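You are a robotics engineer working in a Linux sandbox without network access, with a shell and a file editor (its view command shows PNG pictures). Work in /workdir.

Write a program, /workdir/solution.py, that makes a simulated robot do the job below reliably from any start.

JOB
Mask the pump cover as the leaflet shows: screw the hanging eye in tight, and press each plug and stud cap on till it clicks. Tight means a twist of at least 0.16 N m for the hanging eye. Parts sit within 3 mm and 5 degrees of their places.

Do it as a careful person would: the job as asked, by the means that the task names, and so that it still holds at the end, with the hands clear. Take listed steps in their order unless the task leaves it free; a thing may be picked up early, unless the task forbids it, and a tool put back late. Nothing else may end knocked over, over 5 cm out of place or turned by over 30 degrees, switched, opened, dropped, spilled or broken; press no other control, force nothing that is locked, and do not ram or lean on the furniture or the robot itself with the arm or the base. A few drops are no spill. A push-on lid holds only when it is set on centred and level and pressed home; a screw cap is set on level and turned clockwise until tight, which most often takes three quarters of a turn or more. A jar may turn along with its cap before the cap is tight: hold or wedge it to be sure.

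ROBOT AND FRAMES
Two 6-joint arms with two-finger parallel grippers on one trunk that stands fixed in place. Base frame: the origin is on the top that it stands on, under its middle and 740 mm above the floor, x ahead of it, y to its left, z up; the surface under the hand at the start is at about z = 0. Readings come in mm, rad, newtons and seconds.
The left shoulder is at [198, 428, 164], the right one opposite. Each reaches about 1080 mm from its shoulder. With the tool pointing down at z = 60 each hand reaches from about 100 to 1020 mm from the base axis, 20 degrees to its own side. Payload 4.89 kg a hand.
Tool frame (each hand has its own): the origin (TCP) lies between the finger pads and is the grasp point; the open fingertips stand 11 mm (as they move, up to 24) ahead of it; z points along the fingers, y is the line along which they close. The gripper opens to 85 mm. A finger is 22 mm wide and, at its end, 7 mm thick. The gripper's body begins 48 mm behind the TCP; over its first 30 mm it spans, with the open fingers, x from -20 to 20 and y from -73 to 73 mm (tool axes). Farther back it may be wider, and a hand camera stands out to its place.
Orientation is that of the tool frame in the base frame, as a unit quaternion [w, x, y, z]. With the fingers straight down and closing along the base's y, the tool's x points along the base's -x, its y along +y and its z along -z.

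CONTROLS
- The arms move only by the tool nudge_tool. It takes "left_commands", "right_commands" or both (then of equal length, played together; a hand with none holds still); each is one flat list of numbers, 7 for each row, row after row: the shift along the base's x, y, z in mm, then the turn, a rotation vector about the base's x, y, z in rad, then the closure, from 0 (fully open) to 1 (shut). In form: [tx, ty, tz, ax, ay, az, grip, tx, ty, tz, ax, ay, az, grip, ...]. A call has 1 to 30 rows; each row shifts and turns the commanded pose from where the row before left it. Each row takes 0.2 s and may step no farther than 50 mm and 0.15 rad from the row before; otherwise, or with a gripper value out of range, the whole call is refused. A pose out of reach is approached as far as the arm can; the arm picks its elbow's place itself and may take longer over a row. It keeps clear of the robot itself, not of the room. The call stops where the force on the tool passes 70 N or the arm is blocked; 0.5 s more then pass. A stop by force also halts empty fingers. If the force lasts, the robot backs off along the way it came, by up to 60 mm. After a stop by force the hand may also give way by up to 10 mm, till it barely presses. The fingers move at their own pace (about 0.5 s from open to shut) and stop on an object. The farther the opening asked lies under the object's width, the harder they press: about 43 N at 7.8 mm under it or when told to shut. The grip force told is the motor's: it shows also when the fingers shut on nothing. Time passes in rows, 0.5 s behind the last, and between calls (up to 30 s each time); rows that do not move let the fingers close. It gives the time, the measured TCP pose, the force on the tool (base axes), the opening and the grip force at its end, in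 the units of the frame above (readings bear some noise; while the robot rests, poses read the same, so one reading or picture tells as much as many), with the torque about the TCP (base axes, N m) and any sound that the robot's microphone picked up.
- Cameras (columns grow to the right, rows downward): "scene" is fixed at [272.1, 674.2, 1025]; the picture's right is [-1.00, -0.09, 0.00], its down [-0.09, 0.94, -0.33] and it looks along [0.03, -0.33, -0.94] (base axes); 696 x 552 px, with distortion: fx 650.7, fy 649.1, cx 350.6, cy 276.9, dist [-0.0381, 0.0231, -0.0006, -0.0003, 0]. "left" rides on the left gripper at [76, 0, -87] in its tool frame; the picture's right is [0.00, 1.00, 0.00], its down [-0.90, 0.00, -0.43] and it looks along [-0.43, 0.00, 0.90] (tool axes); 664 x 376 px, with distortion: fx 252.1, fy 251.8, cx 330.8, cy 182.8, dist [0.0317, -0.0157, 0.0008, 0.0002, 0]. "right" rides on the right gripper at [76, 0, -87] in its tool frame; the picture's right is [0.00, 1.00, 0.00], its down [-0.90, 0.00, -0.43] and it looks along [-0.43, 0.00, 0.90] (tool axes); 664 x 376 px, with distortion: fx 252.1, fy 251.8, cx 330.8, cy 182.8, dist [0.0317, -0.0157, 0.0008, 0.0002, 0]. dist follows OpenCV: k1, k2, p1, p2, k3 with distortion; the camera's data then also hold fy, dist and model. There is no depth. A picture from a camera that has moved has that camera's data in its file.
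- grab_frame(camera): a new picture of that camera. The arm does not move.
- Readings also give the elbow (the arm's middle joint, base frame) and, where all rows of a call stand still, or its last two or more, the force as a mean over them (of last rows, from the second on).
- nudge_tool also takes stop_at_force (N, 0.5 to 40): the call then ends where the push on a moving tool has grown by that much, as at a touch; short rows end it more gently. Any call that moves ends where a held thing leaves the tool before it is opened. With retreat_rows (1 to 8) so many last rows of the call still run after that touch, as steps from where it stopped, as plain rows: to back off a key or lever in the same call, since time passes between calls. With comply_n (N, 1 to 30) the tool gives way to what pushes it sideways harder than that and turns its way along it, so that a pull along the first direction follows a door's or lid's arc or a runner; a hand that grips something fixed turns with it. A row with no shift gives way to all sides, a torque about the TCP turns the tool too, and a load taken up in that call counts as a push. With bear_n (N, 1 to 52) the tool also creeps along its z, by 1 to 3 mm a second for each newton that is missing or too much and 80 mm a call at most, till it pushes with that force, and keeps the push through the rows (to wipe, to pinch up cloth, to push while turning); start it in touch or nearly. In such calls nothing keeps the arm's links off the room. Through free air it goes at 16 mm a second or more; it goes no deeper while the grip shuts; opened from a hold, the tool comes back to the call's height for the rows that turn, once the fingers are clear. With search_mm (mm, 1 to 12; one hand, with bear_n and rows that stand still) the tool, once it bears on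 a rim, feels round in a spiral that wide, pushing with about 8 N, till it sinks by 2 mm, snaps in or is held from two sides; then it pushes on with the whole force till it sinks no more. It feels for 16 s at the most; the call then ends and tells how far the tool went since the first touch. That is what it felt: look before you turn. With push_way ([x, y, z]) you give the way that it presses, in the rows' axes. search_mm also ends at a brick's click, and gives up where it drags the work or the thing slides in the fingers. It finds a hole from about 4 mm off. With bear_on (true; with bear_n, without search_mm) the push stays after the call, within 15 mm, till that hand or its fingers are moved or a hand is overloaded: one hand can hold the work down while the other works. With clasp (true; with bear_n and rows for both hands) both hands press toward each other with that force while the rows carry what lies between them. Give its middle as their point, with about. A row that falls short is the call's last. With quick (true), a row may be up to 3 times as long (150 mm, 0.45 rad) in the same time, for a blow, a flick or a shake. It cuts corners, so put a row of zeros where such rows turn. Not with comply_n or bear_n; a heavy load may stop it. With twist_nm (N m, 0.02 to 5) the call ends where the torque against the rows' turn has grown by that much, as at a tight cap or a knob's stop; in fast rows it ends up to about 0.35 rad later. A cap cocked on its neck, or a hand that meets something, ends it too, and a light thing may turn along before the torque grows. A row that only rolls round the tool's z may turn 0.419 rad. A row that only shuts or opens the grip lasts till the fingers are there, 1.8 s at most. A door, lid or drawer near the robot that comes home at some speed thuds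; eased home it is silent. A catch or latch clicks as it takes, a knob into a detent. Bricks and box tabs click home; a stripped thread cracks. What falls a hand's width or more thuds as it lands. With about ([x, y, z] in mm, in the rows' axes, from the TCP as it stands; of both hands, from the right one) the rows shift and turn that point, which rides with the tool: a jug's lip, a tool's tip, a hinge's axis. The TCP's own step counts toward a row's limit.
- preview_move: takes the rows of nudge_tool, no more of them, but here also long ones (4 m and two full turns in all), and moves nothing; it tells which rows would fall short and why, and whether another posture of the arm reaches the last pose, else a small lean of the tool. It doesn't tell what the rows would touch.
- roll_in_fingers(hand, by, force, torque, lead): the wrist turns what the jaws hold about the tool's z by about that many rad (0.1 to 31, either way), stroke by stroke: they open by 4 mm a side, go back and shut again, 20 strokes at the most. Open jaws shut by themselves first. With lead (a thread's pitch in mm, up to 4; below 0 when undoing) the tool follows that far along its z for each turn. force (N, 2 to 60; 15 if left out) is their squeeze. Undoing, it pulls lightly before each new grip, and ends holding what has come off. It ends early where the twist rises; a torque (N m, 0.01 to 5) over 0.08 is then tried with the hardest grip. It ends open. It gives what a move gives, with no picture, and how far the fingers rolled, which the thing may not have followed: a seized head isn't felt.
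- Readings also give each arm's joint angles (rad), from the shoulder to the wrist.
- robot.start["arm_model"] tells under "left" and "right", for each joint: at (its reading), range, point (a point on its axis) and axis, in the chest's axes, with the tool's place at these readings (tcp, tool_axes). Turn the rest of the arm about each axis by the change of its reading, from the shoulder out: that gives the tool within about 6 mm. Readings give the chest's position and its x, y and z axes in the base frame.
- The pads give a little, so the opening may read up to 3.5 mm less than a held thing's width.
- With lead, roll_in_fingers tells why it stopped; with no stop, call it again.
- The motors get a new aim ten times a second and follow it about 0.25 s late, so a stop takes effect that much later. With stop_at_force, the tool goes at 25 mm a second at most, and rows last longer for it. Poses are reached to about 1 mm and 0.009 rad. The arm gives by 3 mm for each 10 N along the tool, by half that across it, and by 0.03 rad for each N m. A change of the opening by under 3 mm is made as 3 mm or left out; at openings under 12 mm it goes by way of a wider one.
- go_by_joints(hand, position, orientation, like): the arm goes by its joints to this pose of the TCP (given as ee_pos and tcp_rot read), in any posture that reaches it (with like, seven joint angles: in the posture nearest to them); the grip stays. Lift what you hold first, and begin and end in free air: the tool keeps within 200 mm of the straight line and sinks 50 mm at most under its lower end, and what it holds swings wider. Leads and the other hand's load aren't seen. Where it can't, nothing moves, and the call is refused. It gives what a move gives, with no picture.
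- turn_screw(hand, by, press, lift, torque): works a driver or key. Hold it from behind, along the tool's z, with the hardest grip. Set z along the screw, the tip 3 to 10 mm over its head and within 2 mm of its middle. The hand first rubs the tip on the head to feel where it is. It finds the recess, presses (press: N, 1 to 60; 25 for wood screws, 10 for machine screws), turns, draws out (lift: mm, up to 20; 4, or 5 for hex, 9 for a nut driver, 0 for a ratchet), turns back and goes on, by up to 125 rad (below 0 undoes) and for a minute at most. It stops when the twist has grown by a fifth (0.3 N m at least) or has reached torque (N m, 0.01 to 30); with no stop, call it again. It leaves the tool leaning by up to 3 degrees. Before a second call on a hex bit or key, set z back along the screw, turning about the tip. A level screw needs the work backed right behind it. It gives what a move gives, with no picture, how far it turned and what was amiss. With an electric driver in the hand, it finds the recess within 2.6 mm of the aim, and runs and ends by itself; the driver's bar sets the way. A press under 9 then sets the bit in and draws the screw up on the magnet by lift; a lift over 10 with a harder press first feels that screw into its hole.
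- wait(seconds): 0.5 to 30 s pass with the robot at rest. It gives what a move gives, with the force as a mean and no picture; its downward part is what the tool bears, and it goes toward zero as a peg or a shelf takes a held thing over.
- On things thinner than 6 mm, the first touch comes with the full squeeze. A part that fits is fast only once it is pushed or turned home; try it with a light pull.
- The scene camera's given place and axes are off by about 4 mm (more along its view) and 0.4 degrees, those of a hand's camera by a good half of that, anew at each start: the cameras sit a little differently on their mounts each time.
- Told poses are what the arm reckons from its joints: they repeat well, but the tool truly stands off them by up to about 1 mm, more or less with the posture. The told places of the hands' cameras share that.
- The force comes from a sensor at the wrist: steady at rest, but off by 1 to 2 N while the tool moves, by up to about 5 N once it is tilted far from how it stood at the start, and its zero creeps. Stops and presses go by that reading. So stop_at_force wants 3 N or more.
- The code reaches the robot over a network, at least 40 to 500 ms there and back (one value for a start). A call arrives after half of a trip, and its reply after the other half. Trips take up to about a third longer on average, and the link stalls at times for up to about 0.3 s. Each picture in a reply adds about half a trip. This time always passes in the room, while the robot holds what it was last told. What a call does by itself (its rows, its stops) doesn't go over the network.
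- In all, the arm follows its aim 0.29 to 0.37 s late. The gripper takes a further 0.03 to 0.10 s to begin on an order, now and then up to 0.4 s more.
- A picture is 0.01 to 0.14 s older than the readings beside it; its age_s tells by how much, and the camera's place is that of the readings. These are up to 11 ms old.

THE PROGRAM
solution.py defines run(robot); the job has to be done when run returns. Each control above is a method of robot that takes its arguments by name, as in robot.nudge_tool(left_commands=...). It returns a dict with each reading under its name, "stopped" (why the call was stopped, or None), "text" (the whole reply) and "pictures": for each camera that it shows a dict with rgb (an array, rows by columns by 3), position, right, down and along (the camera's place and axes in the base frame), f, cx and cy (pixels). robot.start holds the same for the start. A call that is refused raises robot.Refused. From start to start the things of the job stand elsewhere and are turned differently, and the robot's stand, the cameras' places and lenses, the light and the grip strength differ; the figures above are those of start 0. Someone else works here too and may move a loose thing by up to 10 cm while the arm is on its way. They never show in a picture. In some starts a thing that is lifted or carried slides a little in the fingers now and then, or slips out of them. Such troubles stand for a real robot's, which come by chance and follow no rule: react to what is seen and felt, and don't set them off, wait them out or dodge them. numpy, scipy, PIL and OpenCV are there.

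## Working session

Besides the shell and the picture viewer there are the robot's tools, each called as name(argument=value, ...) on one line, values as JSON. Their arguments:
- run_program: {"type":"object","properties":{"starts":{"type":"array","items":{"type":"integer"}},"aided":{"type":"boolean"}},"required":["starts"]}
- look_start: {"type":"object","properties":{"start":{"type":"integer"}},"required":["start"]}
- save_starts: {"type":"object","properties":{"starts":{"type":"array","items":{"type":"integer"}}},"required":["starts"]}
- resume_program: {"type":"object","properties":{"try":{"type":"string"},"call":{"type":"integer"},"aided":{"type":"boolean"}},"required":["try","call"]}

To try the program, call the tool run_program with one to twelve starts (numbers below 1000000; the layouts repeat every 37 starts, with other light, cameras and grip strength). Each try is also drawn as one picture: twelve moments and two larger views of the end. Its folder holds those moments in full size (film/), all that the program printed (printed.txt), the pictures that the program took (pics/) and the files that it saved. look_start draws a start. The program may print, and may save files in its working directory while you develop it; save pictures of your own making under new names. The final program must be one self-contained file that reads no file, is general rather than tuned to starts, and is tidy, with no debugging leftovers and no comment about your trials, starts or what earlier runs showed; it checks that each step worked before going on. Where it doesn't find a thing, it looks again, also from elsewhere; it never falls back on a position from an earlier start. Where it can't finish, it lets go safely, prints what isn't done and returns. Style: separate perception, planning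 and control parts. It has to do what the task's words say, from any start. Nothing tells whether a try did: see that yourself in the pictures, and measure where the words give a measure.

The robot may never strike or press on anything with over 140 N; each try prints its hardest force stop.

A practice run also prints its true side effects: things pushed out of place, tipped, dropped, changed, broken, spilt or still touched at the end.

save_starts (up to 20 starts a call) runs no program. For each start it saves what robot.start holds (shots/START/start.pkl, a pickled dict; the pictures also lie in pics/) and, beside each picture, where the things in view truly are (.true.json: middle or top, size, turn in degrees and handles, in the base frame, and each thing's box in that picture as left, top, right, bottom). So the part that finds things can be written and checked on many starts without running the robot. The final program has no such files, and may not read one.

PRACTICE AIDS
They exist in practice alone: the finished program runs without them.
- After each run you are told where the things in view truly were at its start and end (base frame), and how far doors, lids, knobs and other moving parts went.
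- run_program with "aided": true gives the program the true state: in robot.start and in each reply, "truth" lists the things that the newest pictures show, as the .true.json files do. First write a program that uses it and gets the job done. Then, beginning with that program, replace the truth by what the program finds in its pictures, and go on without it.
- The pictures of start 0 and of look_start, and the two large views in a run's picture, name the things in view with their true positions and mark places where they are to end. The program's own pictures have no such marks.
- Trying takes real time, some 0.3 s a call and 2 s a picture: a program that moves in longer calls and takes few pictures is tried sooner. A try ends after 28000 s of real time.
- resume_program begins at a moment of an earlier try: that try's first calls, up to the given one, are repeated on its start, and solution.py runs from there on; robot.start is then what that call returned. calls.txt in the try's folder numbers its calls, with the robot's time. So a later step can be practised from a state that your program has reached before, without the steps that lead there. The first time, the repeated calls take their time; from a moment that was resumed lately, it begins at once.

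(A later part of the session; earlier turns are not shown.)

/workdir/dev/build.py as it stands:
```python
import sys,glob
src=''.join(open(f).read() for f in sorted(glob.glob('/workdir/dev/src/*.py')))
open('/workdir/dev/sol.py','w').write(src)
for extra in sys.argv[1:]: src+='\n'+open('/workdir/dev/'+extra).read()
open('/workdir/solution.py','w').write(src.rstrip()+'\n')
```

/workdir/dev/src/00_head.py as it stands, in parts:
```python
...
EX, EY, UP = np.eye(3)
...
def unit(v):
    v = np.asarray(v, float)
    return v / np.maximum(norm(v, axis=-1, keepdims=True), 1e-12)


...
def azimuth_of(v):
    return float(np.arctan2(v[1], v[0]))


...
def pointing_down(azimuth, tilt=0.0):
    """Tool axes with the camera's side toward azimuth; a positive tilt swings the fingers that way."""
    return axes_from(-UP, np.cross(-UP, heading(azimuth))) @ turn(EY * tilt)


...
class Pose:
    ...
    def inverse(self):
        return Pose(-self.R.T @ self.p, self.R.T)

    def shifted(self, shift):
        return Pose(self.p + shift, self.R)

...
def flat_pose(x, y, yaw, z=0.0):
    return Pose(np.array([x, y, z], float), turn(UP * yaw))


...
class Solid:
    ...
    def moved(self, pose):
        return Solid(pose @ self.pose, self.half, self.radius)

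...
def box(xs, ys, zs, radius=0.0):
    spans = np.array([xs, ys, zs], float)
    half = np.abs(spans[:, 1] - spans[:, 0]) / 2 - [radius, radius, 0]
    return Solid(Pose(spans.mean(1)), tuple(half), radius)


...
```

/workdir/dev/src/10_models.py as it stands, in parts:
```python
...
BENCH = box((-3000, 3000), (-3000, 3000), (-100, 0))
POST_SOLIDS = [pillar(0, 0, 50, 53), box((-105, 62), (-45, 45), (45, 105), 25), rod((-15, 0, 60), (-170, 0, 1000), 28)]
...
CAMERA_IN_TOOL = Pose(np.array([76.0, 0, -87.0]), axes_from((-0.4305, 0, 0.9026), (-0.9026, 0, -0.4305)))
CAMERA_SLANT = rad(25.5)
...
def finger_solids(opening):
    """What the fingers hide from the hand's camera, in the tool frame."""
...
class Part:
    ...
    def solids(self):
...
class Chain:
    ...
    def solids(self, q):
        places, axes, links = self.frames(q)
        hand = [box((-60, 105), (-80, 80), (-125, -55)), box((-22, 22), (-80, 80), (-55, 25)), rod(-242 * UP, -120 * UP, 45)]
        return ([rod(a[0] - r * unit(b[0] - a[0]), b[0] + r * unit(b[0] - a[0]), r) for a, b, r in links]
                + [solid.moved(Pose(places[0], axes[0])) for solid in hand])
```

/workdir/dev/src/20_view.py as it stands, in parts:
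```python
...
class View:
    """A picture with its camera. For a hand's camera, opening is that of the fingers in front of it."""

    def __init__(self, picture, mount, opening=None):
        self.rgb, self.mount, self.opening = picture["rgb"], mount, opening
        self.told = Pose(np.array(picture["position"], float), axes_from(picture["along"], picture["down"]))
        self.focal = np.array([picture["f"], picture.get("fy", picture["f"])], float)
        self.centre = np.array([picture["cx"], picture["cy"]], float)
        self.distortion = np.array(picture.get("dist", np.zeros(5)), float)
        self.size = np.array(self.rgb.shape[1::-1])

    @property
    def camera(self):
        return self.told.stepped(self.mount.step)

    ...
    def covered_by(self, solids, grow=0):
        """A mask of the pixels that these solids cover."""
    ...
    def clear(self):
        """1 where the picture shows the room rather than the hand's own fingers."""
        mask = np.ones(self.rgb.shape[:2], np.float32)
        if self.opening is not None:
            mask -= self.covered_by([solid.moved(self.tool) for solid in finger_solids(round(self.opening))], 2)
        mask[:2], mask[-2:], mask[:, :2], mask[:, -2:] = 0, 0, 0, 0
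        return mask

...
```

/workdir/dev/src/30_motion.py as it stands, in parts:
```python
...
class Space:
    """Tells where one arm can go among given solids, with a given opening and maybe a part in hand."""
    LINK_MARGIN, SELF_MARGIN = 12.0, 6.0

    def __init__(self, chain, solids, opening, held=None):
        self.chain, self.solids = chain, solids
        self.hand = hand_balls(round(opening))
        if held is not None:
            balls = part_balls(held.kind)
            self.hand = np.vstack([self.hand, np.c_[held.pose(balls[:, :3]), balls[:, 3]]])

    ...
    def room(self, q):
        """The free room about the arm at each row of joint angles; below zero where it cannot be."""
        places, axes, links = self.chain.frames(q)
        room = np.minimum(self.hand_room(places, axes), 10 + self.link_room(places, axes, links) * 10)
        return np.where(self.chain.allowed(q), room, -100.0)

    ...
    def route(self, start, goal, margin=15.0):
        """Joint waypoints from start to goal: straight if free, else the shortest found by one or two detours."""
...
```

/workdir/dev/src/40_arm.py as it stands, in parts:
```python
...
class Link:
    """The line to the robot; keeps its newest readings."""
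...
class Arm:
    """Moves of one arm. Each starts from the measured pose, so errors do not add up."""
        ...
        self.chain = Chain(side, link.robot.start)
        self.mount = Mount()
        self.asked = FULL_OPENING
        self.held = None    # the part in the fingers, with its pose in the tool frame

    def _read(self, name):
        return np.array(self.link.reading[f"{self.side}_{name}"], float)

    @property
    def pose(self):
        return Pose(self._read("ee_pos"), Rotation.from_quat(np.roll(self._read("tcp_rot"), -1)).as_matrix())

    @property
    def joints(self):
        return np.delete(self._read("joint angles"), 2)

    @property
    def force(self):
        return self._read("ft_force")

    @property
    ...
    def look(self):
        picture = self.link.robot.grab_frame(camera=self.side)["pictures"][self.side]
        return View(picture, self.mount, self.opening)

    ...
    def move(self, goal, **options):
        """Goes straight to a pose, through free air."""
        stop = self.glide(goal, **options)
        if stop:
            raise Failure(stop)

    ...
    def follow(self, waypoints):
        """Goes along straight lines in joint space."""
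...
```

```bash
cd /workdir && sort -k1,1 -k2,2n runs/013_start1/printed.txt | cut -c1-170
```

```text
[ 0.724 -0.555  1.456  0.906  1.571  0.723] [ 109.6 -197.7  527.3]
post -24 8 left hand would fall short: row 8 (row 8: the arm would meet the robot's body; short by 10.0 mm and 0.035 rad; no clear posture reaches the last pose from here
post -23 8 left hand would fall short: row 8 (row 8: the arm would meet the robot's body; short by 24.0 mm and 0.14 rad; no clear posture reaches the last pose from here;
post -22 8 left hand would fall short: row 8 (row 8: the arm would meet the robot's body; short by 13.0 mm and 0.017 rad; no clear posture reaches the last pose from here
post -22 8 left hand would fall short: row 8 (row 8: the arm would meet the robot's body; short by 20.0 mm and 0.052 rad; no clear posture reaches the last pose from here
post -20 8 left hand would fall short: row 8 (row 8: the arm would meet the robot's body; short by 14.0 mm and 0.07 rad; no clear posture reaches the last pose from here)
post -18 8 every row is in reach 
post -17 8 every row is in reach 
post -16 8 left hand would fall short: row 8 (row 8: the arm would meet the robot's body; short by 17.0 mm and 0.07 rad; no clear posture reaches the last pose from here;
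post -16 8 left hand would fall short: row 8 (row 8: the arm would meet the robot's body; short by 20.0 mm and 0.07 rad; no clear posture reaches the last pose from here;
post -15 8 every row is in reach 
post -15 8 every row is in reach 
post -15 8 every row is in reach 
post -14 8 every row is in reach 
post -14 8 left hand would fall short: row 7, 8 (row 7: the arm would meet the robot's body; short by 4.0 mm and 0.017 rad; no clear posture reaches the last pose from he
post -13 8 left hand would fall short: row 7, 8 (row 7: the arm would meet the robot's body; short by 24.0 mm and 0.105 rad; another posture of the arm reaches the last p
post -12 8 every row is in reach 
post -10 8 every row is in reach 
post -9 8 every row is in reach 
post -9 8 left hand would fall short: row 8 (row 8: the arm would meet the robot's body; short by 10.0 mm and 0.07 rad; no clear posture reaches the last pose from here; 
post -8 8 every row is in reach 
post -8 8 every row is in reach 
post -7 8 every row is in reach 
post -7 8 every row is in reach 
post -5 8 left hand would fall short: row 8 (row 8: the arm would meet the robot's body; short by 6.0 mm and 0.017 rad; no clear posture reaches the last pose from here; 
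post -3 8 every row is in reach 
post -2 8 every row is in reach 
post -2 8 left hand would fall short: row 7, 8 (row 7: the arm would meet the robot's body; short by 56.0 mm and 0.192 rad; another posture of the arm reaches the last po
post -1 8 every row is in reach 
post -1 8 every row is in reach 
post 4 8 every row is in reach 
post 4 8 left hand would fall short: row 8 (row 8: the arm would meet the robot's body; short by 27.0 mm and 0.087 rad; no clear posture reaches the last pose from here; 
post 6 8 every row is in reach 
post 7 8 left hand would fall short: row 8 (row 8: the arm would meet the robot's body; short by 17.0 mm and 0.07 rad; no clear posture reaches the last pose from here; i
post 8 8 left hand would fall short: row 6, 7, 8 (row 6: the arm would meet the robot's body; short by 4.0 mm and 0.017 rad; another posture of the arm reaches the last p
post 9 8 every row is in reach 
post 11 8 every row is in reach 
post 11 8 every row is in reach 
post 12 8 every row is in reach 
post 12 8 every row is in reach 
post 13 8 every row is in reach 
self -32 8 left hand would fall short: row 7, 8 (row 7: the arm would meet the robot's body; short by 10.0 mm and 0.07 rad; no clear posture reaches the last pose from he
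self -32 8 left hand would fall short: row 7, 8 (row 7: the arm would meet the robot's body; short by 16.0 mm and 0.227 rad; no clear posture reaches the last pose from h
self -31 8 left hand would fall short: row 7, 8 (row 7: the arm would meet the robot's body; short by 13.0 mm and 0.017 rad; no clear posture reaches the last pose from h
self -31 8 left hand would fall short: row 7, 8 (row 7: the arm would meet the robot's body; short by 30.0 mm and 0.279 rad; no clear posture reaches the last pose from h
self -31 8 left hand would fall short: row 7, 8 (row 7: the arm would meet the robot's body; short by 39.0 mm and 0.209 rad; no clear posture reaches the last pose from h
self -25 8 left hand would fall short: row 6, 7, 8 (row 6: the arm would meet the robot's body; short by 8.0 mm and 0.122 rad; no clear posture reaches the last pose from
self -25 8 left hand would fall short: row 7, 8 (row 7: the arm would meet the robot's body; short by 15.0 mm and 0.035 rad; no clear posture reaches the last pose from h
self -22 8 left hand would fall short: row 7, 8 (row 7: the arm would meet the robot's body; short by 6.0 mm and 0.105 rad; no clear posture reaches the last pose from he
self -22 8 left hand would fall short: row 8 (row 8: the arm would meet the robot's body; short by 36.0 mm and 0.227 rad; no clear posture reaches the last pose from here
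self -20 8 left hand would fall short: row 7, 8 (row 7: the arm would meet the robot's body; short by 16.0 mm and 0.122 rad; no clear posture reaches the last pose from h
self -18 8 left hand would fall short: row 7, 8 (row 7: the arm would meet the robot's body; short by 8.0 mm and 0.017 rad; no clear posture reaches the last pose from he
self -17 8 left hand would fall short: row 8 (row 8: the arm would meet the robot's body; short by 36.0 mm and 0.122 rad; no clear posture reaches the last pose from here
self -16 8 left hand would fall short: row 7, 8 (row 7: the arm would meet the robot's body; short by 13.0 mm and 0.157 rad; no clear posture reaches the last pose from h
self -14 8 left hand would fall short: row 7, 8 (row 7: the arm would meet the robot's body; short by 30.0 mm and 0.209 rad; no clear posture reaches the last pose from h
self -14 8 left hand would fall short: row 8 (row 8: the arm would meet the robot's body; short by 24.0 mm and 0.227 rad; no clear posture reaches the last pose from here
self -13 17 left hand would fall short: row 15, 16, 17 (row 15: the arm would meet the robot's body; short by 23.0 mm and 0.105 rad; no clear posture reaches the last pos
self -13 8 left hand would fall short: row 7, 8 (row 7: the arm would meet the robot's body; short by 11.0 mm and 0.087 rad; no clear posture reaches the last pose from h
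self -12 8 left hand would fall short: row 7, 8 (row 7: the arm would meet the robot's body; short by 17.0 mm and 0.122 rad; no clear posture reaches the last pose from h
self -12 8 left hand would fall short: row 7, 8 (row 7: the arm would meet the robot's body; short by 39.0 mm and 0.279 rad; no clear posture reaches the last pose from h
self -10 8 left hand would fall short: row 8 (row 8: the arm would meet the robot's body; short by 15.0 mm and 0.052 rad; no clear posture reaches the last pose from here
self -9 8 left hand would fall short: row 7, 8 (row 7: the arm would meet the robot's body; short by 5.0 mm and 0.017 rad; no clear posture reaches the last pose from her
self -8 8 left hand would fall short: row 8 (row 8: the arm would meet the robot's body; short by 26.0 mm and 0.175 rad; no clear posture reaches the last pose from here;
self -6 8 left hand would fall short: row 7, 8 (row 7: the arm would meet the robot's body; short by 21.0 mm and 0.192 rad; no clear posture reaches the last pose from he
self -6 8 left hand would fall short: row 8 (row 8: the arm would meet the robot's body; short by 12.0 mm and 0.105 rad; no clear posture reaches the last pose from here;
self -5 8 left hand would fall short: row 7, 8 (row 7: the arm would meet the robot's body; short by 10.0 mm and 0.14 rad; no clear posture reaches the last pose from her
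self -5 8 left hand would fall short: row 7, 8 (row 7: the arm would meet the robot's body; short by 15.0 mm and 0.175 rad; no clear posture reaches the last pose from he
self -4 17 left hand would fall short: row 15, 16, 17 (row 15: the arm would meet the robot's body; short by 18.0 mm and 0.105 rad; no clear posture reaches the last pose
self -4 8 every row is in reach 
self -3 8 left hand would fall short: row 8 (row 8: the arm would meet the robot's body; short by 29.0 mm and 0.262 rad; no clear posture reaches the last pose from here)
self -2 8 left hand would fall short: row 7, 8 (row 7: the arm would meet the robot's body; short by 6.0 mm and 0.087 rad; no clear posture reaches the last pose from her
self -2 8 left hand would fall short: row 8 (row 8: the arm would meet the robot's body; short by 20.0 mm and 0.105 rad; no clear posture reaches the last pose from here;
self -2 8 left hand would fall short: row 8 (row 8: the arm would meet the robot's body; short by 22.0 mm and 0.227 rad; no clear posture reaches the last pose from here;
self 0 8 left hand would fall short: row 8 (row 8: the arm would meet the robot's body; short by 11.0 mm and 0.0 rad; no clear posture reaches the last pose from here; it
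self 0 8 left hand would fall short: row 8 (row 8: the arm would meet the robot's body; short by 28.0 mm and 0.367 rad; no clear posture reaches the last pose from here; 
self 3 8 left hand would fall short: row 8 (row 8: the arm would meet the robot's body; short by 16.0 mm and 0.035 rad; no clear posture reaches the last pose from here) 
self 3 8 left hand would fall short: row 8 (row 8: the arm would meet the robot's body; short by 26.0 mm and 0.262 rad; no clear posture reaches the last pose from here; 
self 4 8 every row is in reach 
self 4 8 left hand would fall short: row 8 (row 8: the arm would meet the robot's body; short by 22.0 mm and 0.227 rad; no clear posture reaches the last pose from here) 
self 5 8 left hand would fall short: row 8 (row 8: the arm would meet the robot's body; short by 11.0 mm and 0.122 rad; no clear posture reaches the last pose from here; 
self 6 8 every row is in reach 
self 6 8 every row is in reach 
self 6 8 left hand would fall short: row 8 (row 8: the arm would meet the robot's body; short by 12.0 mm and 0.157 rad; no clear posture reaches the last pose from here; 
self 6 8 left hand would fall short: row 8 (row 8: the arm would meet the robot's body; short by 13.0 mm and 0.192 rad; no clear posture reaches the last pose from here; 
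self 6 8 left hand would fall short: row 8 (row 8: the arm would meet the robot's body; short by 8.0 mm and 0.017 rad; no clear posture reaches the last pose from here; i
self 7 8 every row is in reach 
self 7 8 left hand would fall short: row 8 (row 8: the arm would meet the robot's body; short by 25.0 mm and 0.07 rad; no clear posture reaches the last pose from here) 
self 9 8 every row is in reach 
self 9 8 left hand would fall short: row 8 (row 8: the arm would meet the robot's body; short by 8.0 mm and 0.035 rad; no clear posture reaches the last pose from here) 
self 10 8 every row is in reach 
self 10 8 every row is in reach 
self 10 8 left hand would fall short: row 8 (row 8: the arm would meet the robot's body; short by 17.0 mm and 0.07 rad; no clear posture reaches the last pose from here; 
self 10 8 left hand would fall short: row 8 (row 8: the arm would meet the robot's body; short by 33.0 mm and 0.314 rad; no clear posture reaches the last pose from here)
self 11 8 every row is in reach 
self 11 8 left hand would fall short: row 8 (row 8: the arm would meet the robot's body; short by 21.0 mm and 0.244 rad; no clear posture reaches the last pose from here)
self 12 8 every row is in reach 
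self 13 8 every row is in reach 
self 13 8 every row is in reach ['stopped', 'text', 'every row is in reach', 'pictures']
self 13 8 left hand would fall short: row 8 (row 8: the arm would meet the robot's body; short by 3.0 mm and 0.052 rad; no clear posture reaches the last pose from here; 
self 13 8 left hand would fall short: row 8 (row 8: the arm would meet the robot's body; short by 4.0 mm and 0.07 rad; no clear posture reaches the last pose from here) 
self 14 8 left hand would fall short: row 6, 7, 8 (row 6: the arm would meet the robot's body; short by 17.0 mm and 0.262 rad; no clear posture reaches the last pose from
self 15 8 every row is in reach 
self 15 8 left hand would fall short: row 8 (row 8: the arm would meet the robot's body; short by 3.0 mm and 0.035 rad; no clear posture reaches the last pose from here; 
self 16 8 every row is in reach 
self 16 8 every row is in reach 
self 16 8 every row is in reach 
self 17 8 every row is in reach 
self 18 8 every row is in reach 
self 18 8 left hand would fall short: row 8 (row 8: the arm would meet the robot's body; short by 14.0 mm and 0.209 rad; no clear posture reaches the last pose from here)
self 19 8 every row is in reach 
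self 20 8 every row is in reach 
```

```bash
cd /workdir && df -h . | tail -1 && du -sh runs/* && ls runs/012_start1 runs/012_start1/pics | head -40 && head -5 runs/012_start1/calls.txt | cut -c1-300 && cat runs/012_start1/pics/*.json | head -c 900; cat tmp/truth.py; cat dev/cov0.py; cat tmp/t4.py; cat dev/exp.py
```

```text
/dev/vda        252G  1.7G   80G   2% /
1.3M	runs/002_start1
9.9M	runs/004_start12
23M	runs/005_start12
24M	runs/006_start1
18M	runs/007_start1
9.6M	runs/008_start1
9.3M	runs/009_start13
7.8M	runs/010_start13
8.2M	runs/011_start13
12M	runs/012_start1
5.3M	runs/013_start1
runs/012_start1:
calls.txt
film
film.png
pics
printed.txt
solution.py

runs/012_start1/pics:
000_left.json
000_left.png
000_right.json
000_right.png
000_scene.json
000_scene.png
004_left.json
004_left.png
006_left.json
006_left.png
008_left.json
008_left.png
011_left.json
011_left.png
014_left.json
014_left.png
016_left.json
016_left.png
025_left.json
025_left.png
029_left.json
029_left.png
036_left.json
036_left.png
039_left.json
039_left.png
058_left.json
058_left.png
064_left.json
064_left.png
068_left.json
1 2.0 s nudge_tool
2 6.5 s nudge_tool
3 6.6 s grab_frame
4 8.3 s nudge_tool
5 8.4 s grab_frame
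{"position": [239.1, 788.4, 395.5], "right": [-0.0021, 1.0, -0.0012], "down": [0.9017, 0.0023, 0.4324], "along": [0.4324, -0.0002, -0.9017], "f": 252.1, "cx": 330.8, "cy": 182.8, "fy": 251.8, "dist": [0.0317, -0.0157, 0.0008, 0.0002, 0], "model": "radial", "age_s": 0.022}{"position": [310.1, 49.0, 412.5], "right": [-0.0008, 1.0, 0.0009], "down": [0.9016, 0.0003, 0.4325], "along": [0.4325, 0.0012, -0.9016], "f": 252.1, "cx": 330.8, "cy": 182.8, "fy": 251.8, "dist": [0.0317, -0.0157, 0.0008, 0.0002, 0], "model": "radial", "age_s": 0.033}{"position": [-722.5, -241.8, 424.1], "right": [0.4734, -0.8808, 0.0], "down": [-0.2056, -0.1105, -0.9724], "along": [0.8565, 0.4603, -0.2335], "f": 700.6, "cx": 350.6, "cy": 276.9, "fy": 699.0, "dist": [-0.0381, 0.0231, -0.0006, -0.0003, 0], "model": "radial", "age_s": 0.049}{"position": [280.6, 243.7, 216.0], "right": [0.7052, 0.709, -0.0002], "down": [0.import json,os,pickle,numpy as np
ids=sorted(int(x) for x in os.listdir('shots') if os.path.exists(f'shots/{x}/start.pkl'))
for i in ids:
    T={}
    for c in ['scene','left','right']:
        for t in json.load(open(f'shots/{i}/pics/000_{c}.true.json'))['things']:
            T[(t['name'],tuple(t['centre']))]=t
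    d=pickle.load(open(f'shots/{i}/start.pkl','rb'))
    print('---',i,'cam',d['pictures']['scene']['position'],d['pictures']['scene']['rgb'].shape,round(d['pictures']['scene']['f']),d['pictures']['left']['rgb'].shape,d['pictures']['left']['f'],'L',d['left_ee_pos'],'R',d['right_ee_pos'], d['arm_model']['left']['point'][0],d['chest position'])
    print('   ','; '.join(f"{t['name'].replace('pump ','').replace('stud ','').replace('hanging ','')} {[int(x) for x in t['centre']]} y{t['yaw']:.0f} t{t['tilt']}" for k,t in sorted(T.items())))
from lib0 import *
import copy
from scipy.optimize import least_squares
from scipy.ndimage import map_coordinates, gaussian_filter
circ=[(0,-11.8,50,16.6),(0,-11.8,50,28.6),(0,51.3,30,4),(0,51.3,30,11.1)]
for s in(-1,1):
    circ+=[(s*67,0,38,7.26),(s*67,0,38,14.5)]+[(s*84.9,t*50.3,15,10) for t in (-1,1)]
a=np.arange(40)*2*np.pi/40; n=np.c_[np.cos(a),np.sin(a),0*a]
X0=np.vstack([np.array(c[:3])+c[3]*n for c in circ]); N0=np.tile(n,(len(circ),1))
def corr(c,v):
    k=copy.copy(c); k.p=c.p+c.R@v[:3]; k.R=c.R@rv(np.radians(v[3:6])); return k
def place(v,X): return np.asarray(X,float)@rv([0,0,np.radians(v[3])]).T+v[:3]
def fit(C,pose,cal=None,rads=(5,4,3,2,2,1.5)):
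    G=[gaussian_filter(c.rgb.astype(float).mean(2),.6) for c in C]
    v=np.r_[pose,np.zeros(6) if cal is None else cal]; v0=v.copy()
    for rad in rads:
        obs=[]
        for c,g in zip(C,G):
            c=corr(c,v[4:]); u=c.proj(place(v,X0)); t=c.proj(place(v,X0+.1*np.cross(Z,N0)))-u; n=np.c_[t[:,1],-t[:,0]]; n/=np.linalg.norm(n,axis=1)[:,None]
            s=np.arange(-rad-.5,rad+.51,.25); q=u[:,None]+s[None,:,None]*n[:,None]
            val=map_coordinates(g,[q[...,1],q[...,0]],order=3,mode='nearest'); gr=np.abs(val[:,4:]-val[:,:-4]); k=gr.argmax(1)
            ok=(gr.max(1)>5)&(k>0)&(k<gr.shape[1]-1)&(u[:,0]>3)&(u[:,0]<660)&(u[:,1]>3)&(u[:,1]<372)&(val.min(1)>30)
            obs.append((ok,n,u+s[2:-2][k][:,None]*n))
        def res(v):
            return np.concatenate([((corr(c,v[4:]).proj(place(v,X0))-e)*n).sum(1)[ok] for c,(ok,n,e) in zip(C,obs)])
        def tot(v):
            r=res(v); r=np.sign(r)*np.sqrt(2*.09*(np.sqrt(1+r*r/.09)-1))
            return np.r_[r,v[2]*2,(v[4:]-v0[4:])/[2.5,2.5,2.5,.25,.25,.25]*(2 if cal is None else 200)]
        v=least_squares(tot,v).x
    print('cover',v[:4],'cal',v[4:],np.median(abs(res(v))))
    return v[:4],v[4:]
import sys,copy; sys.path.insert(0,'/workdir/dev')
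from lib0 import *
from scipy.optimize import least_squares
P=pickle.load(open('runs/006_start1/pics.pkl','rb'))
C=[Cam(r['pictures']['left']) for p,R,r in P]
def chroma(rgb,k):
    f=cv2.GaussianBlur(rgb.astype(np.float32),(0,0),.5); o=[i for i in range(3) if i!=k]
    return f[...,k]-(f[...,o[0]]+f[...,o[1]])/2
def contour(c,k,X):
    u=c.proj(X).round().astype(int); ch=chroma(c.rgb,k)[u[1]-55:u[1]+55,u[0]-55:u[0]+55]
    bg=np.median(ch); ch=cv2.resize(ch-bg,None,fx=4,fy=4,interpolation=cv2.INTER_CUBIC)
    top=cv2.dilate(ch,np.ones((17,17)))
    m=(ch>.5*top)&(ch>12)
    cs,_=cv2.findContours(m.astype(np.uint8),cv2.RETR_EXTERNAL,cv2.CHAIN_APPROX_NONE); q=max(cs,key=len)[::4,0]
    return (q+.5)/4-.5+u-55
A=np.arange(64)*2*np.pi/64; D=np.c_[np.cos(A),np.sin(A)]
def basis(a):
    e=np.cross(a,[.3,.2,.9] if abs(a[2])<.8 else [1,0,0]); e/=np.linalg.norm(e); return e,np.cross(a,e)
def dist(c,pts,X,a,prof):
    e,f=basis(a); ring=D[:,:1]*e+D[:,1:]*f
    u=c.proj(np.vstack([X+a*h+r*ring for h,r in prof])).astype(np.float32)
    H=cv2.convexHull(u,returnPoints=False)[:,0]; u=c.proj(np.vstack([X+a*h+r*ring for h,r in prof]))[H]
    t=np.roll(u,-1,0)-u; n=np.c_[t[:,1],-t[:,0]]; n/=np.linalg.norm(n,axis=1)[:,None]+1e-9
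    return (pts@n.T-(u*n).sum(1)).max(1)
def ax(az,el): return np.array([np.cos(az)*np.cos(el),np.sin(az)*np.cos(el),np.sin(el)])
def cams(v):
    o=[]
    for c in C:
        k=copy.copy(c); k.p=c.p+c.R@v[:3]; k.R=c.R@rv(np.radians(v[3:6])); o.append(k)
    return o
X0=[(456,269,16.5),(356,357,7),(288,367,7)]
pts={i:contour(C[i],[0,2,1][i//4-1],X0[i//4-1]) for i in range(4,16)}
best=None
for az1 in (0,1.57,3.14,4.7):
  for az2 in (0,1.57,3.14,4.7):
    def res(v):
        cs=cams(v); r=[v[:3]/2.5*3,v[3:6]/.25*3]
        for i in range(4,8): r.append(dist(cs[i],pts[i],v[6:9],Z,[(-16.5,v[9]),(16.5,v[10])]))
        for i in range(8,12): r.append(dist(cs[i],pts[i],v[11:14],ax(*v[14:16]),[(-v[16]/2,v[17]),(v[16]/2,v[18])]))
        for i in range(12,16): r.append(dist(cs[i],pts[i],v[19:22],ax(*v[22:24]),[(-v[24]/2,v[25]),(v[24]/2-v[26],v[25]),(v[24]/2,v[27])]))
        r.append([(v[8]-16.5)*10,(v[13]-7.2)*10,(v[21]-7)*10])
        return np.concatenate(r)
    v=np.r_[np.zeros(6),X0[0],14.5,19,X0[1],az1,.14,31,5.1,9.5,X0[2],az2,0,29,7,3,4.5]
    if az1!=az2: continue
    r=least_squares(res,v,loss='soft_l1',f_scale=.3,max_nfev=30); v=r.x
    print(round(r.cost),np.median(abs(r.fun)),'\n cam',v[:6],'\n big',v[6:11],'\n small',v[11:14],np.degrees(v[14:16]),v[16:19],'\n cap',v[19:22],np.degrees(v[22:24]),v[24:])
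from cov0 import *
rad=np.radians
class X:
    def __init__(s,robot,side='left'):
        s.robot=robot; s.side=side; s.L=Arm(robot,side); s.O=Arm(robot,'right' if side=='left' else 'left')
    def shot(s):
        return Cam(s.robot.grab_frame(camera=s.side)['pictures'][s.side])
    def show(s,tag):
        L=s.L; r=L.last; extra=[l[:200] for l in r['text'].split('\n') if not l.startswith(('left_','right_','chest','time','left joints','right joints'))]
        print(tag,L.meas()[0],'F',L.F,'M',r[s.side+'_moment'],'w',L.w,extra or '')
    def truth(s,name):
        r=s.robot.grab_frame(camera=s.side); print('   ',[(t['centre'],t['yaw'],t['tilt']) for t in r['truth'] if t['name']==name])
    def calib(s,pose):
        C=[]; L=s.L
        for psi,t,h,d in [(135,0,130,(0,0)),(135,25,120,(-70,-70)),(135,25,120,(70,70)),(225,25,110,(0,0)),(45,-25,130,(0,0)),(45,0,120,(0,0))]:
            R=down(rad(psi),rad(t)); p=np.r_[pose[:2],h]-R[:,2]*[1,1,0]*60+np.r_[d,0]
            L.joint(p,R); C.append(s.shot()); print(L.err())
        return fit(C,pose)
```

View /workdir/tmp/m0.jpg

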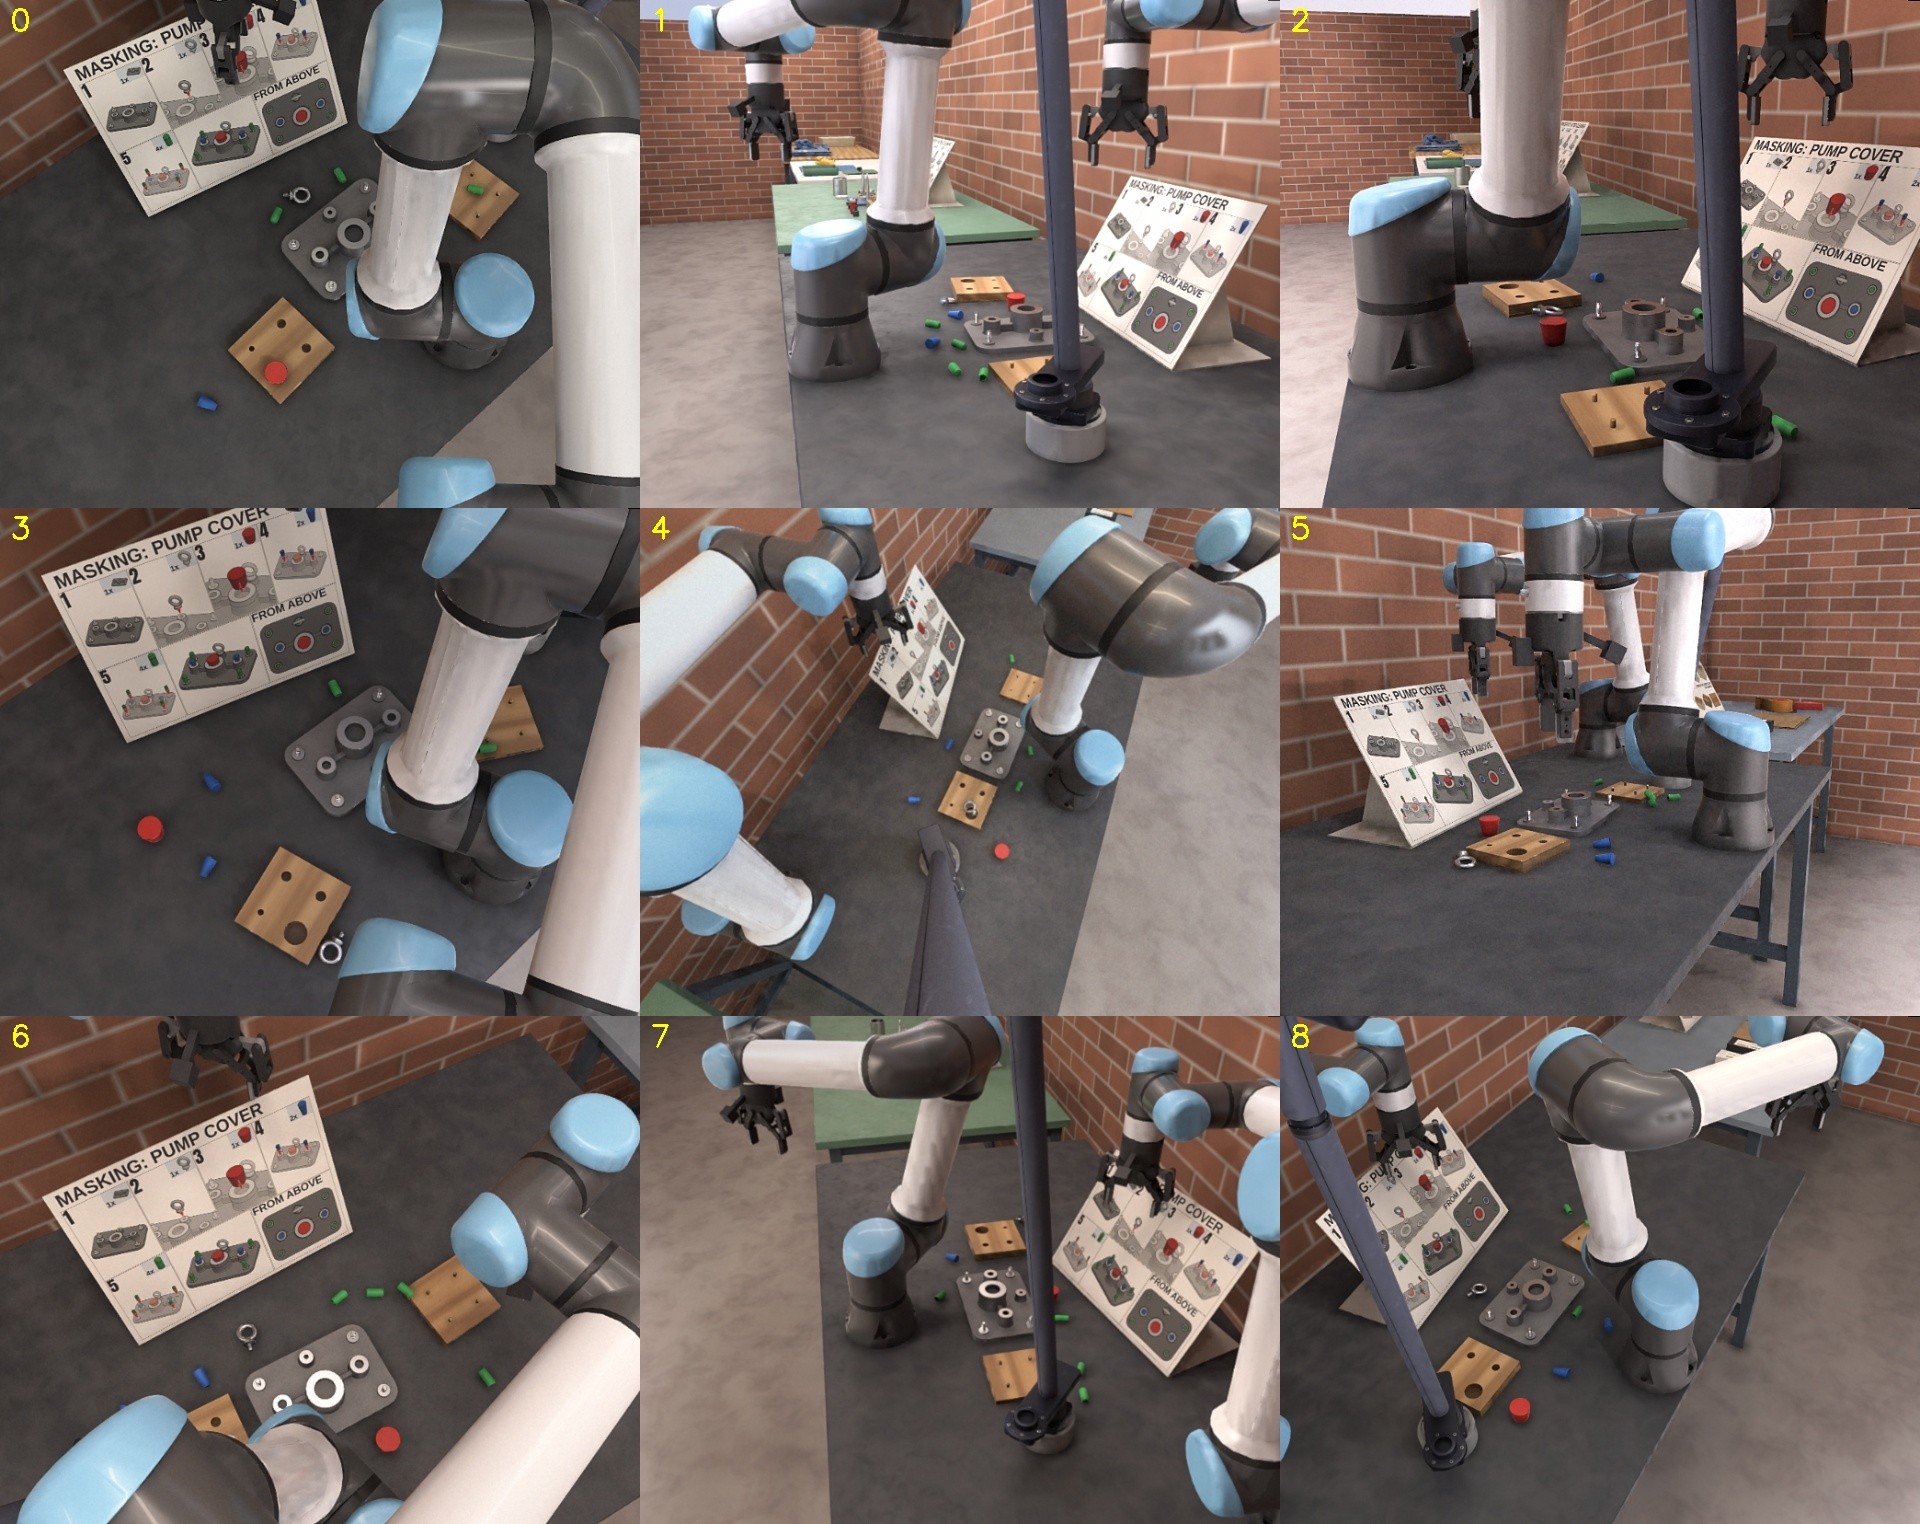

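```bash
cd /workdir
sed -i 's/LINK_MARGIN, SELF_MARGIN = 12.0, 6.0/LINK_MARGIN, SELF_MARGIN = 15.0, 24.0/' dev/src/30_motion.py
python3 - <<'EOF'
import re
s=open('/workdir/dev/src/20_view.py').read()
s=s.replace('''    """A picture with its camera. For a hand's camera, opening is that of the fingers in front of it."""

    def __init__(self, picture, mount, opening=None):
        self.rgb, self.mount, self.opening = picture["rgb"], mount, opening
''','''    """A picture of a hand's camera, with the tool's pose and opening at that moment."""

    def __init__(self, picture, mount, tool, opening):
        self.rgb, self.mount, self.tool, self.opening = picture["rgb"], mount, tool, opening
''')
s=s.replace('''    @property
    def tool(self):
        return self.told @ CAMERA_IN_TOOL.inverse()

''','')
s=s.replace('''        if self.opening is not None:
            mask -= self.covered_by([solid.moved(self.tool) for solid in finger_solids(round(self.opening))], 2)
''','''        mask -= self.covered_by([solid.moved(self.tool) for solid in finger_solids(round(self.opening))], 2)
''')
open('/workdir/dev/src/20_view.py','w').write(s)
s=open('/workdir/dev/src/40_arm.py').read()
s=s.replace('View(picture, self.mount, self.opening)','View(picture, self.mount, self.pose, self.opening)')
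open('/workdir/dev/src/40_arm.py','w').write(s)
EOF
cat > dev/x_record.py <<'EOF'

import pickle as _pickle, time as _time
class _Recorder:
    def __init__(s, robot):
        s._r=robot; s.start=robot.start; s.Refused=robot.Refused; s.log=[('start',{},s._strip(robot.start))]
    @staticmethod
    def _strip(r):
        r=dict(r); r['pictures']={k:{a:b for a,b in v.items() if a!='rgb'} for k,v in r.get('pictures',{}).items()}; return r
    def __getattr__(s, name):
        def call(**a):
            r=getattr(s._r,name)(**a); s.log.append((name,a,s._strip(r))); return r
        return call
_run=run
def run(robot):
    rec=_Recorder(robot); t=_time.time(); c=_time.process_time()
    try: _run(rec)
    finally:
        _pickle.dump(rec.log,open('log.pkl','wb')); print('wall',round(_time.time()-t),'cpu',round(_time.process_time()-c))
EOF
cat > dev/x_survey.py <<'EOF'
def camera_pose(place, azimuth, slant=0.0):
    R=pointing_down(azimuth, CAMERA_SLANT+slant)
    return Pose(place - R@CAMERA_IN_TOOL.p, R)
def run(robot):
    link=Link(robot); sc=robot.start['pictures']['scene']
    aim=np.array(sc['position'])+np.array(sc['along'])*(100-sc['position'][2])/sc['along'][2]
    m=1 if aim[1]>0 else -1
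    near,far=[Arm(link,s) for s in ('left','right')[::m]]
    U,V=unit([1,m,0]),unit([1,-m,0]); F=flat_pose(0,0,azimuth_of(V))
    print('far',far.joints,'near',near.joints)
    far.move(far.pose.shifted(UP*max(400-far.pose.p[2],1)))
    q=far.joints; far.follow([q,np.array([max(q[0],np.pi/4),-.4,1.0,.6,np.pi/2,q[5]])])
    unknown=[box((-330,160),(-900,900),(0,90)).moved(F),box((160,480),(-900,900),(0,150)).moved(F),box((230,480),(-900,900),(0,280)).moved(F),box((480,900),(-2000,2000),(0,2000)).moved(F)]
    sp=Space(near.chain,[BENCH]+POST_SOLIDS+unknown+far.chain.solids(far.joints),85)
    for u,v in [(680,30),(530,60),(390,20),(250,60),(110,50)]:
        g=near.chain.joints(camera_pose(u*U+v*V+400*UP,azimuth_of(-V)))
        print(u,sp.room(g),sp.room(near.joints))
        near.follow(sp.route(near.joints,g)); near.look()
EOF
python3 dev/build.py x_survey.py x_record.py
```

```text
(no output)
```

run_program(starts=[0,4], aided=true)

```text
start 0: the program crashed; ended at 6 s after 2 calls; force stops 0; side effects: none; picture: runs/014_start0/film.png
truly, at the start (base frame, mm): pump cover middle [270.0, 276.0, 25.0], turned -134.0 degrees; large plug middle [370.0, 534.0, 22.0], turned -129.0 degrees; small plug middle [192.0, 412.0, 7.0], turned -130.0 degrees; small plug middle [479.0, 592.0, 7.0], turned 91.0 degrees; stud cap middle [46.0, 164.0, 19.0], turned 4.0 degrees; stud cap middle [296.0, 153.0, 7.0], turned 121.0 degrees; stud cap middle [407.0, 245.0, 7.0], turned 73.0 degrees; hanging eye middle [372.0, 201.0, 8.0], turned -79.0 degrees; leaflet middle [520.0, 72.0, 133.0], turned -147.0 degrees
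truly, at the end (base frame, mm): pump cover middle [270.0, 276.0, 25.0], turned -134.0 degrees; large plug middle [370.0, 534.0, 22.0], turned -129.0 degrees; small plug middle [192.0, 412.0, 7.0], turned -130.0 degrees; small plug middle [479.0, 592.0, 7.0], turned 91.0 degrees; stud cap middle [46.0, 164.0, 19.0], turned 4.0 degrees; stud cap middle [296.0, 153.0, 7.0], turned 121.0 degrees; stud cap middle [407.0, 245.0, 7.0], turned 73.0 degrees; stud cap middle [168.0, 68.0, 7.0], turned -140.0 degrees; hanging eye middle [372.0, 201.0, 8.0], turned -79.0 degrees
far [0.689 0.358 1.363 1.719 1.571 0.689] near [-1.632 -0.243  1.995  1.752  1.571 -1.632]
680 [-19.] [-19.]
wall 5 cpu 0
Traceback (most recent call last):
  File "solution.py", line 702, in run
    try: _run(rec)
         ~~~~^^^^^
  File "solution.py", line 685, in run
    near.follow(sp.route(near.joints,g)); near.look()
                ~~~~~~~~^^^^^^^^^^^^^^^
  File "solution.py", line 547, in route
    raise Failure("no free way for the arm")
<run_path>.Failure: no free way for the arm

start 4: the program crashed; ended at 5 s after 2 calls; force stops 0; side effects: none; picture: runs/014_start4/film.png
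truly, at the start (base frame, mm): pump cover middle [272.0, -270.0, 25.0], turned -45.0 degrees; large plug middle [-37.0, -155.0, 17.0], turned -119.0 degrees; small plug middle [313.0, -138.0, 7.0], turned 59.0 degrees; small plug middle [184.0, 14.0, 7.0], turned -177.0 degrees; stud cap middle [552.0, -460.0, 7.0], turned 162.0 degrees; stud cap middle [242.0, -434.0, 7.0], turned 169.0 degrees; stud cap middle [114.0, -278.0, 7.0], turned 132.0 degrees; stud cap middle [204.0, -360.0, 7.0], turned -17.0 degrees; hanging eye middle [97.0, -124.0, 25.0], turned 104.0 degrees; leaflet middle [576.0, -147.0, 133.0], turned -32.0 degrees; peg board middle [428.0, -442.0, 11.0], turned -45.0 degrees
truly, at the end (base frame, mm): pump cover middle [272.0, -270.0, 25.0], turned -45.0 degrees; large plug middle [-37.0, -155.0, 17.0], turned -119.0 degrees; small plug middle [313.0, -138.0, 7.0], turned 59.0 degrees; small plug middle [184.0, 14.0, 7.0], turned -177.0 degrees; stud cap middle [552.0, -460.0, 7.0], turned 162.0 degrees; stud cap middle [242.0, -434.0, 7.0], turned 169.0 degrees; stud cap middle [114.0, -278.0, 7.0], turned 132.0 degrees; stud cap middle [204.0, -360.0, 7.0], turned -17.0 degrees; hanging eye middle [97.0, -124.0, 25.0], turned 104.0 degrees; peg board middle [428.0, -442.0, 11.0], turned -45.0 degrees
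far [0.63  0.281 1.381 1.662 1.571 0.63 ] near [-1.285 -0.176  1.911  1.735  1.574 -1.285]
680 [-21.] [-21.]
wall 6 cpu 0
Traceback (most recent call last):
  File "solution.py", line 702, in run
    try: _run(rec)
         ~~~~^^^^^
  File "solution.py", line 685, in run
    near.follow(sp.route(near.joints,g)); near.look()
                ~~~~~~~~^^^^^^^^^^^^^^^
  File "solution.py", line 547, in route
    raise Failure("no free way for the arm")
<run_path>.Failure: no free way for the arm
```

```bash
cd /workdir && sed -i 's/(-900,900),(0,90))/(-900,900),(0,70))/' dev/x_survey.py && python3 dev/build.py x_survey.py x_record.py
```

```text
(no output)
```

run_program(starts=[0,4], aided=true)

```text
start 0: the program ran to its end; ended at 19 s after 12 calls; force stops 0; side effects: none; picture: runs/015_start0/film.png
truly, at the start (base frame, mm): pump cover middle [270.0, 276.0, 25.0], turned -134.0 degrees; large plug middle [370.0, 534.0, 22.0], turned -129.0 degrees; small plug middle [192.0, 412.0, 7.0], turned -130.0 degrees; small plug middle [479.0, 592.0, 7.0], turned 91.0 degrees; stud cap middle [46.0, 164.0, 19.0], turned 4.0 degrees; stud cap middle [296.0, 153.0, 7.0], turned 121.0 degrees; stud cap middle [407.0, 245.0, 7.0], turned 73.0 degrees; hanging eye middle [372.0, 201.0, 8.0], turned -79.0 degrees; leaflet middle [520.0, 72.0, 133.0], turned -147.0 degrees
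truly, at the end (base frame, mm): pump cover middle [270.0, 276.0, 25.0], turned -134.0 degrees; large plug middle [370.0, 534.0, 22.0], turned -129.0 degrees; small plug middle [192.0, 412.0, 7.0], turned -130.0 degrees; small plug middle [479.0, 592.0, 7.0], turned 91.0 degrees; stud cap middle [46.0, 164.0, 19.0], turned 4.0 degrees; stud cap middle [296.0, 153.0, 7.0], turned 121.0 degrees; stud cap middle [407.0, 245.0, 7.0], turned 73.0 degrees; stud cap middle [168.0, 68.0, 7.0], turned -140.0 degrees; hanging eye middle [372.0, 201.0, 8.0], turned -79.0 degrees; peg board middle [44.0, 174.0, 11.0], turned -127.0 degrees; leaflet middle [520.0, 72.0, 133.0], turned -147.0 degrees
far [0.689 0.358 1.363 1.719 1.571 0.689] near [-1.632 -0.243  1.995  1.752  1.571 -1.632]
680 [60.] [60.]
530 [60.] [60.]
390 [60.] [60.]
250 [60.] [60.]
110 [60.] [60.]
wall 22 cpu 0

start 4: the program ran to its end; ended at 19 s after 12 calls; force stops 0; side effects: none; picture: runs/015_start4/film.png
truly, at the start (base frame, mm): pump cover middle [272.0, -270.0, 25.0], turned -45.0 degrees; large plug middle [-37.0, -155.0, 17.0], turned -119.0 degrees; small plug middle [313.0, -138.0, 7.0], turned 59.0 degrees; small plug middle [184.0, 14.0, 7.0], turned -177.0 degrees; stud cap middle [552.0, -460.0, 7.0], turned 162.0 degrees; stud cap middle [242.0, -434.0, 7.0], turned 169.0 degrees; stud cap middle [114.0, -278.0, 7.0], turned 132.0 degrees; stud cap middle [204.0, -360.0, 7.0], turned -17.0 degrees; hanging eye middle [97.0, -124.0, 25.0], turned 104.0 degrees; leaflet middle [576.0, -147.0, 133.0], turned -32.0 degrees; peg board middle [428.0, -442.0, 11.0], turned -45.0 degrees
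truly, at the end (base frame, mm): pump cover middle [272.0, -270.0, 25.0], turned -45.0 degrees; large plug middle [-37.0, -155.0, 17.0], turned -119.0 degrees; small plug middle [313.0, -138.0, 7.0], turned 59.0 degrees; small plug middle [184.0, 14.0, 7.0], turned -177.0 degrees; stud cap middle [552.0, -460.0, 7.0], turned 162.0 degrees; stud cap middle [242.0, -434.0, 7.0], turned 169.0 degrees; stud cap middle [114.0, -278.0, 7.0], turned 132.0 degrees; stud cap middle [204.0, -360.0, 7.0], turned -17.0 degrees; hanging eye middle [97.0, -124.0, 25.0], turned 104.0 degrees; plug block middle [128.0, -127.0, 11.0], turned -45.0 degrees
far [0.63  0.281 1.381 1.662 1.571 0.63 ] near [-1.285 -0.176  1.911  1.735  1.574 -1.285]
680 [60.] [60.]
530 [60.] [60.]
390 [60.] [60.]
250 [60.] [60.]
110 [60.] [60.]
wall 22 cpu 0
```

```bash
cd /workdir && ls runs/015_start0 runs/015_start0/pics && cat tmp/sheet.py && python3 tmp/sheet.py tmp/a.png 3 1 $(ls runs/015_start0/pics/*left.png | tail -5) runs/015_start0/pics/000_scene.png $(ls runs/015_start4/pics/*right.png | tail -5)
```

```text
runs/015_start0:
calls.txt
film
film.png
log.pkl
pics
printed.txt
solution.py

runs/015_start0/pics:
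000_left.json
000_left.png
000_right.json
000_right.png
000_scene.json
000_scene.png
005_left.json
005_left.png
008_left.json
008_left.png
010_left.json
010_left.png
012_left.json
012_left.png
015_left.json
015_left.png
import sys,cv2,numpy as np
# sheet.py out cols scale files...
out,cols,sc=sys.argv[1],int(sys.argv[2]),float(sys.argv[3])
ims=[]
for f in sys.argv[4:]:
    im=cv2.imread(f); im=cv2.resize(im,None,fx=sc,fy=sc,interpolation=cv2.INTER_CUBIC if sc>1 else cv2.INTER_AREA)
    cv2.putText(im,f.split('/')[-1][:-4],(5,15),0,.5,(0,255,255),1); ims.append(im)
h=max(i.shape[0] for i in ims); w=max(i.shape[1] for i in ims)
ims=[np.pad(i,((0,h-i.shape[0]),(0,w-i.shape[1]),(0,0))) for i in ims]
while len(ims)%cols: ims.append(np.zeros_like(ims[0]))
cv2.imwrite(out,np.vstack([np.hstack(ims[r:r+cols]) for r in range(0,len(ims),cols)]))
```

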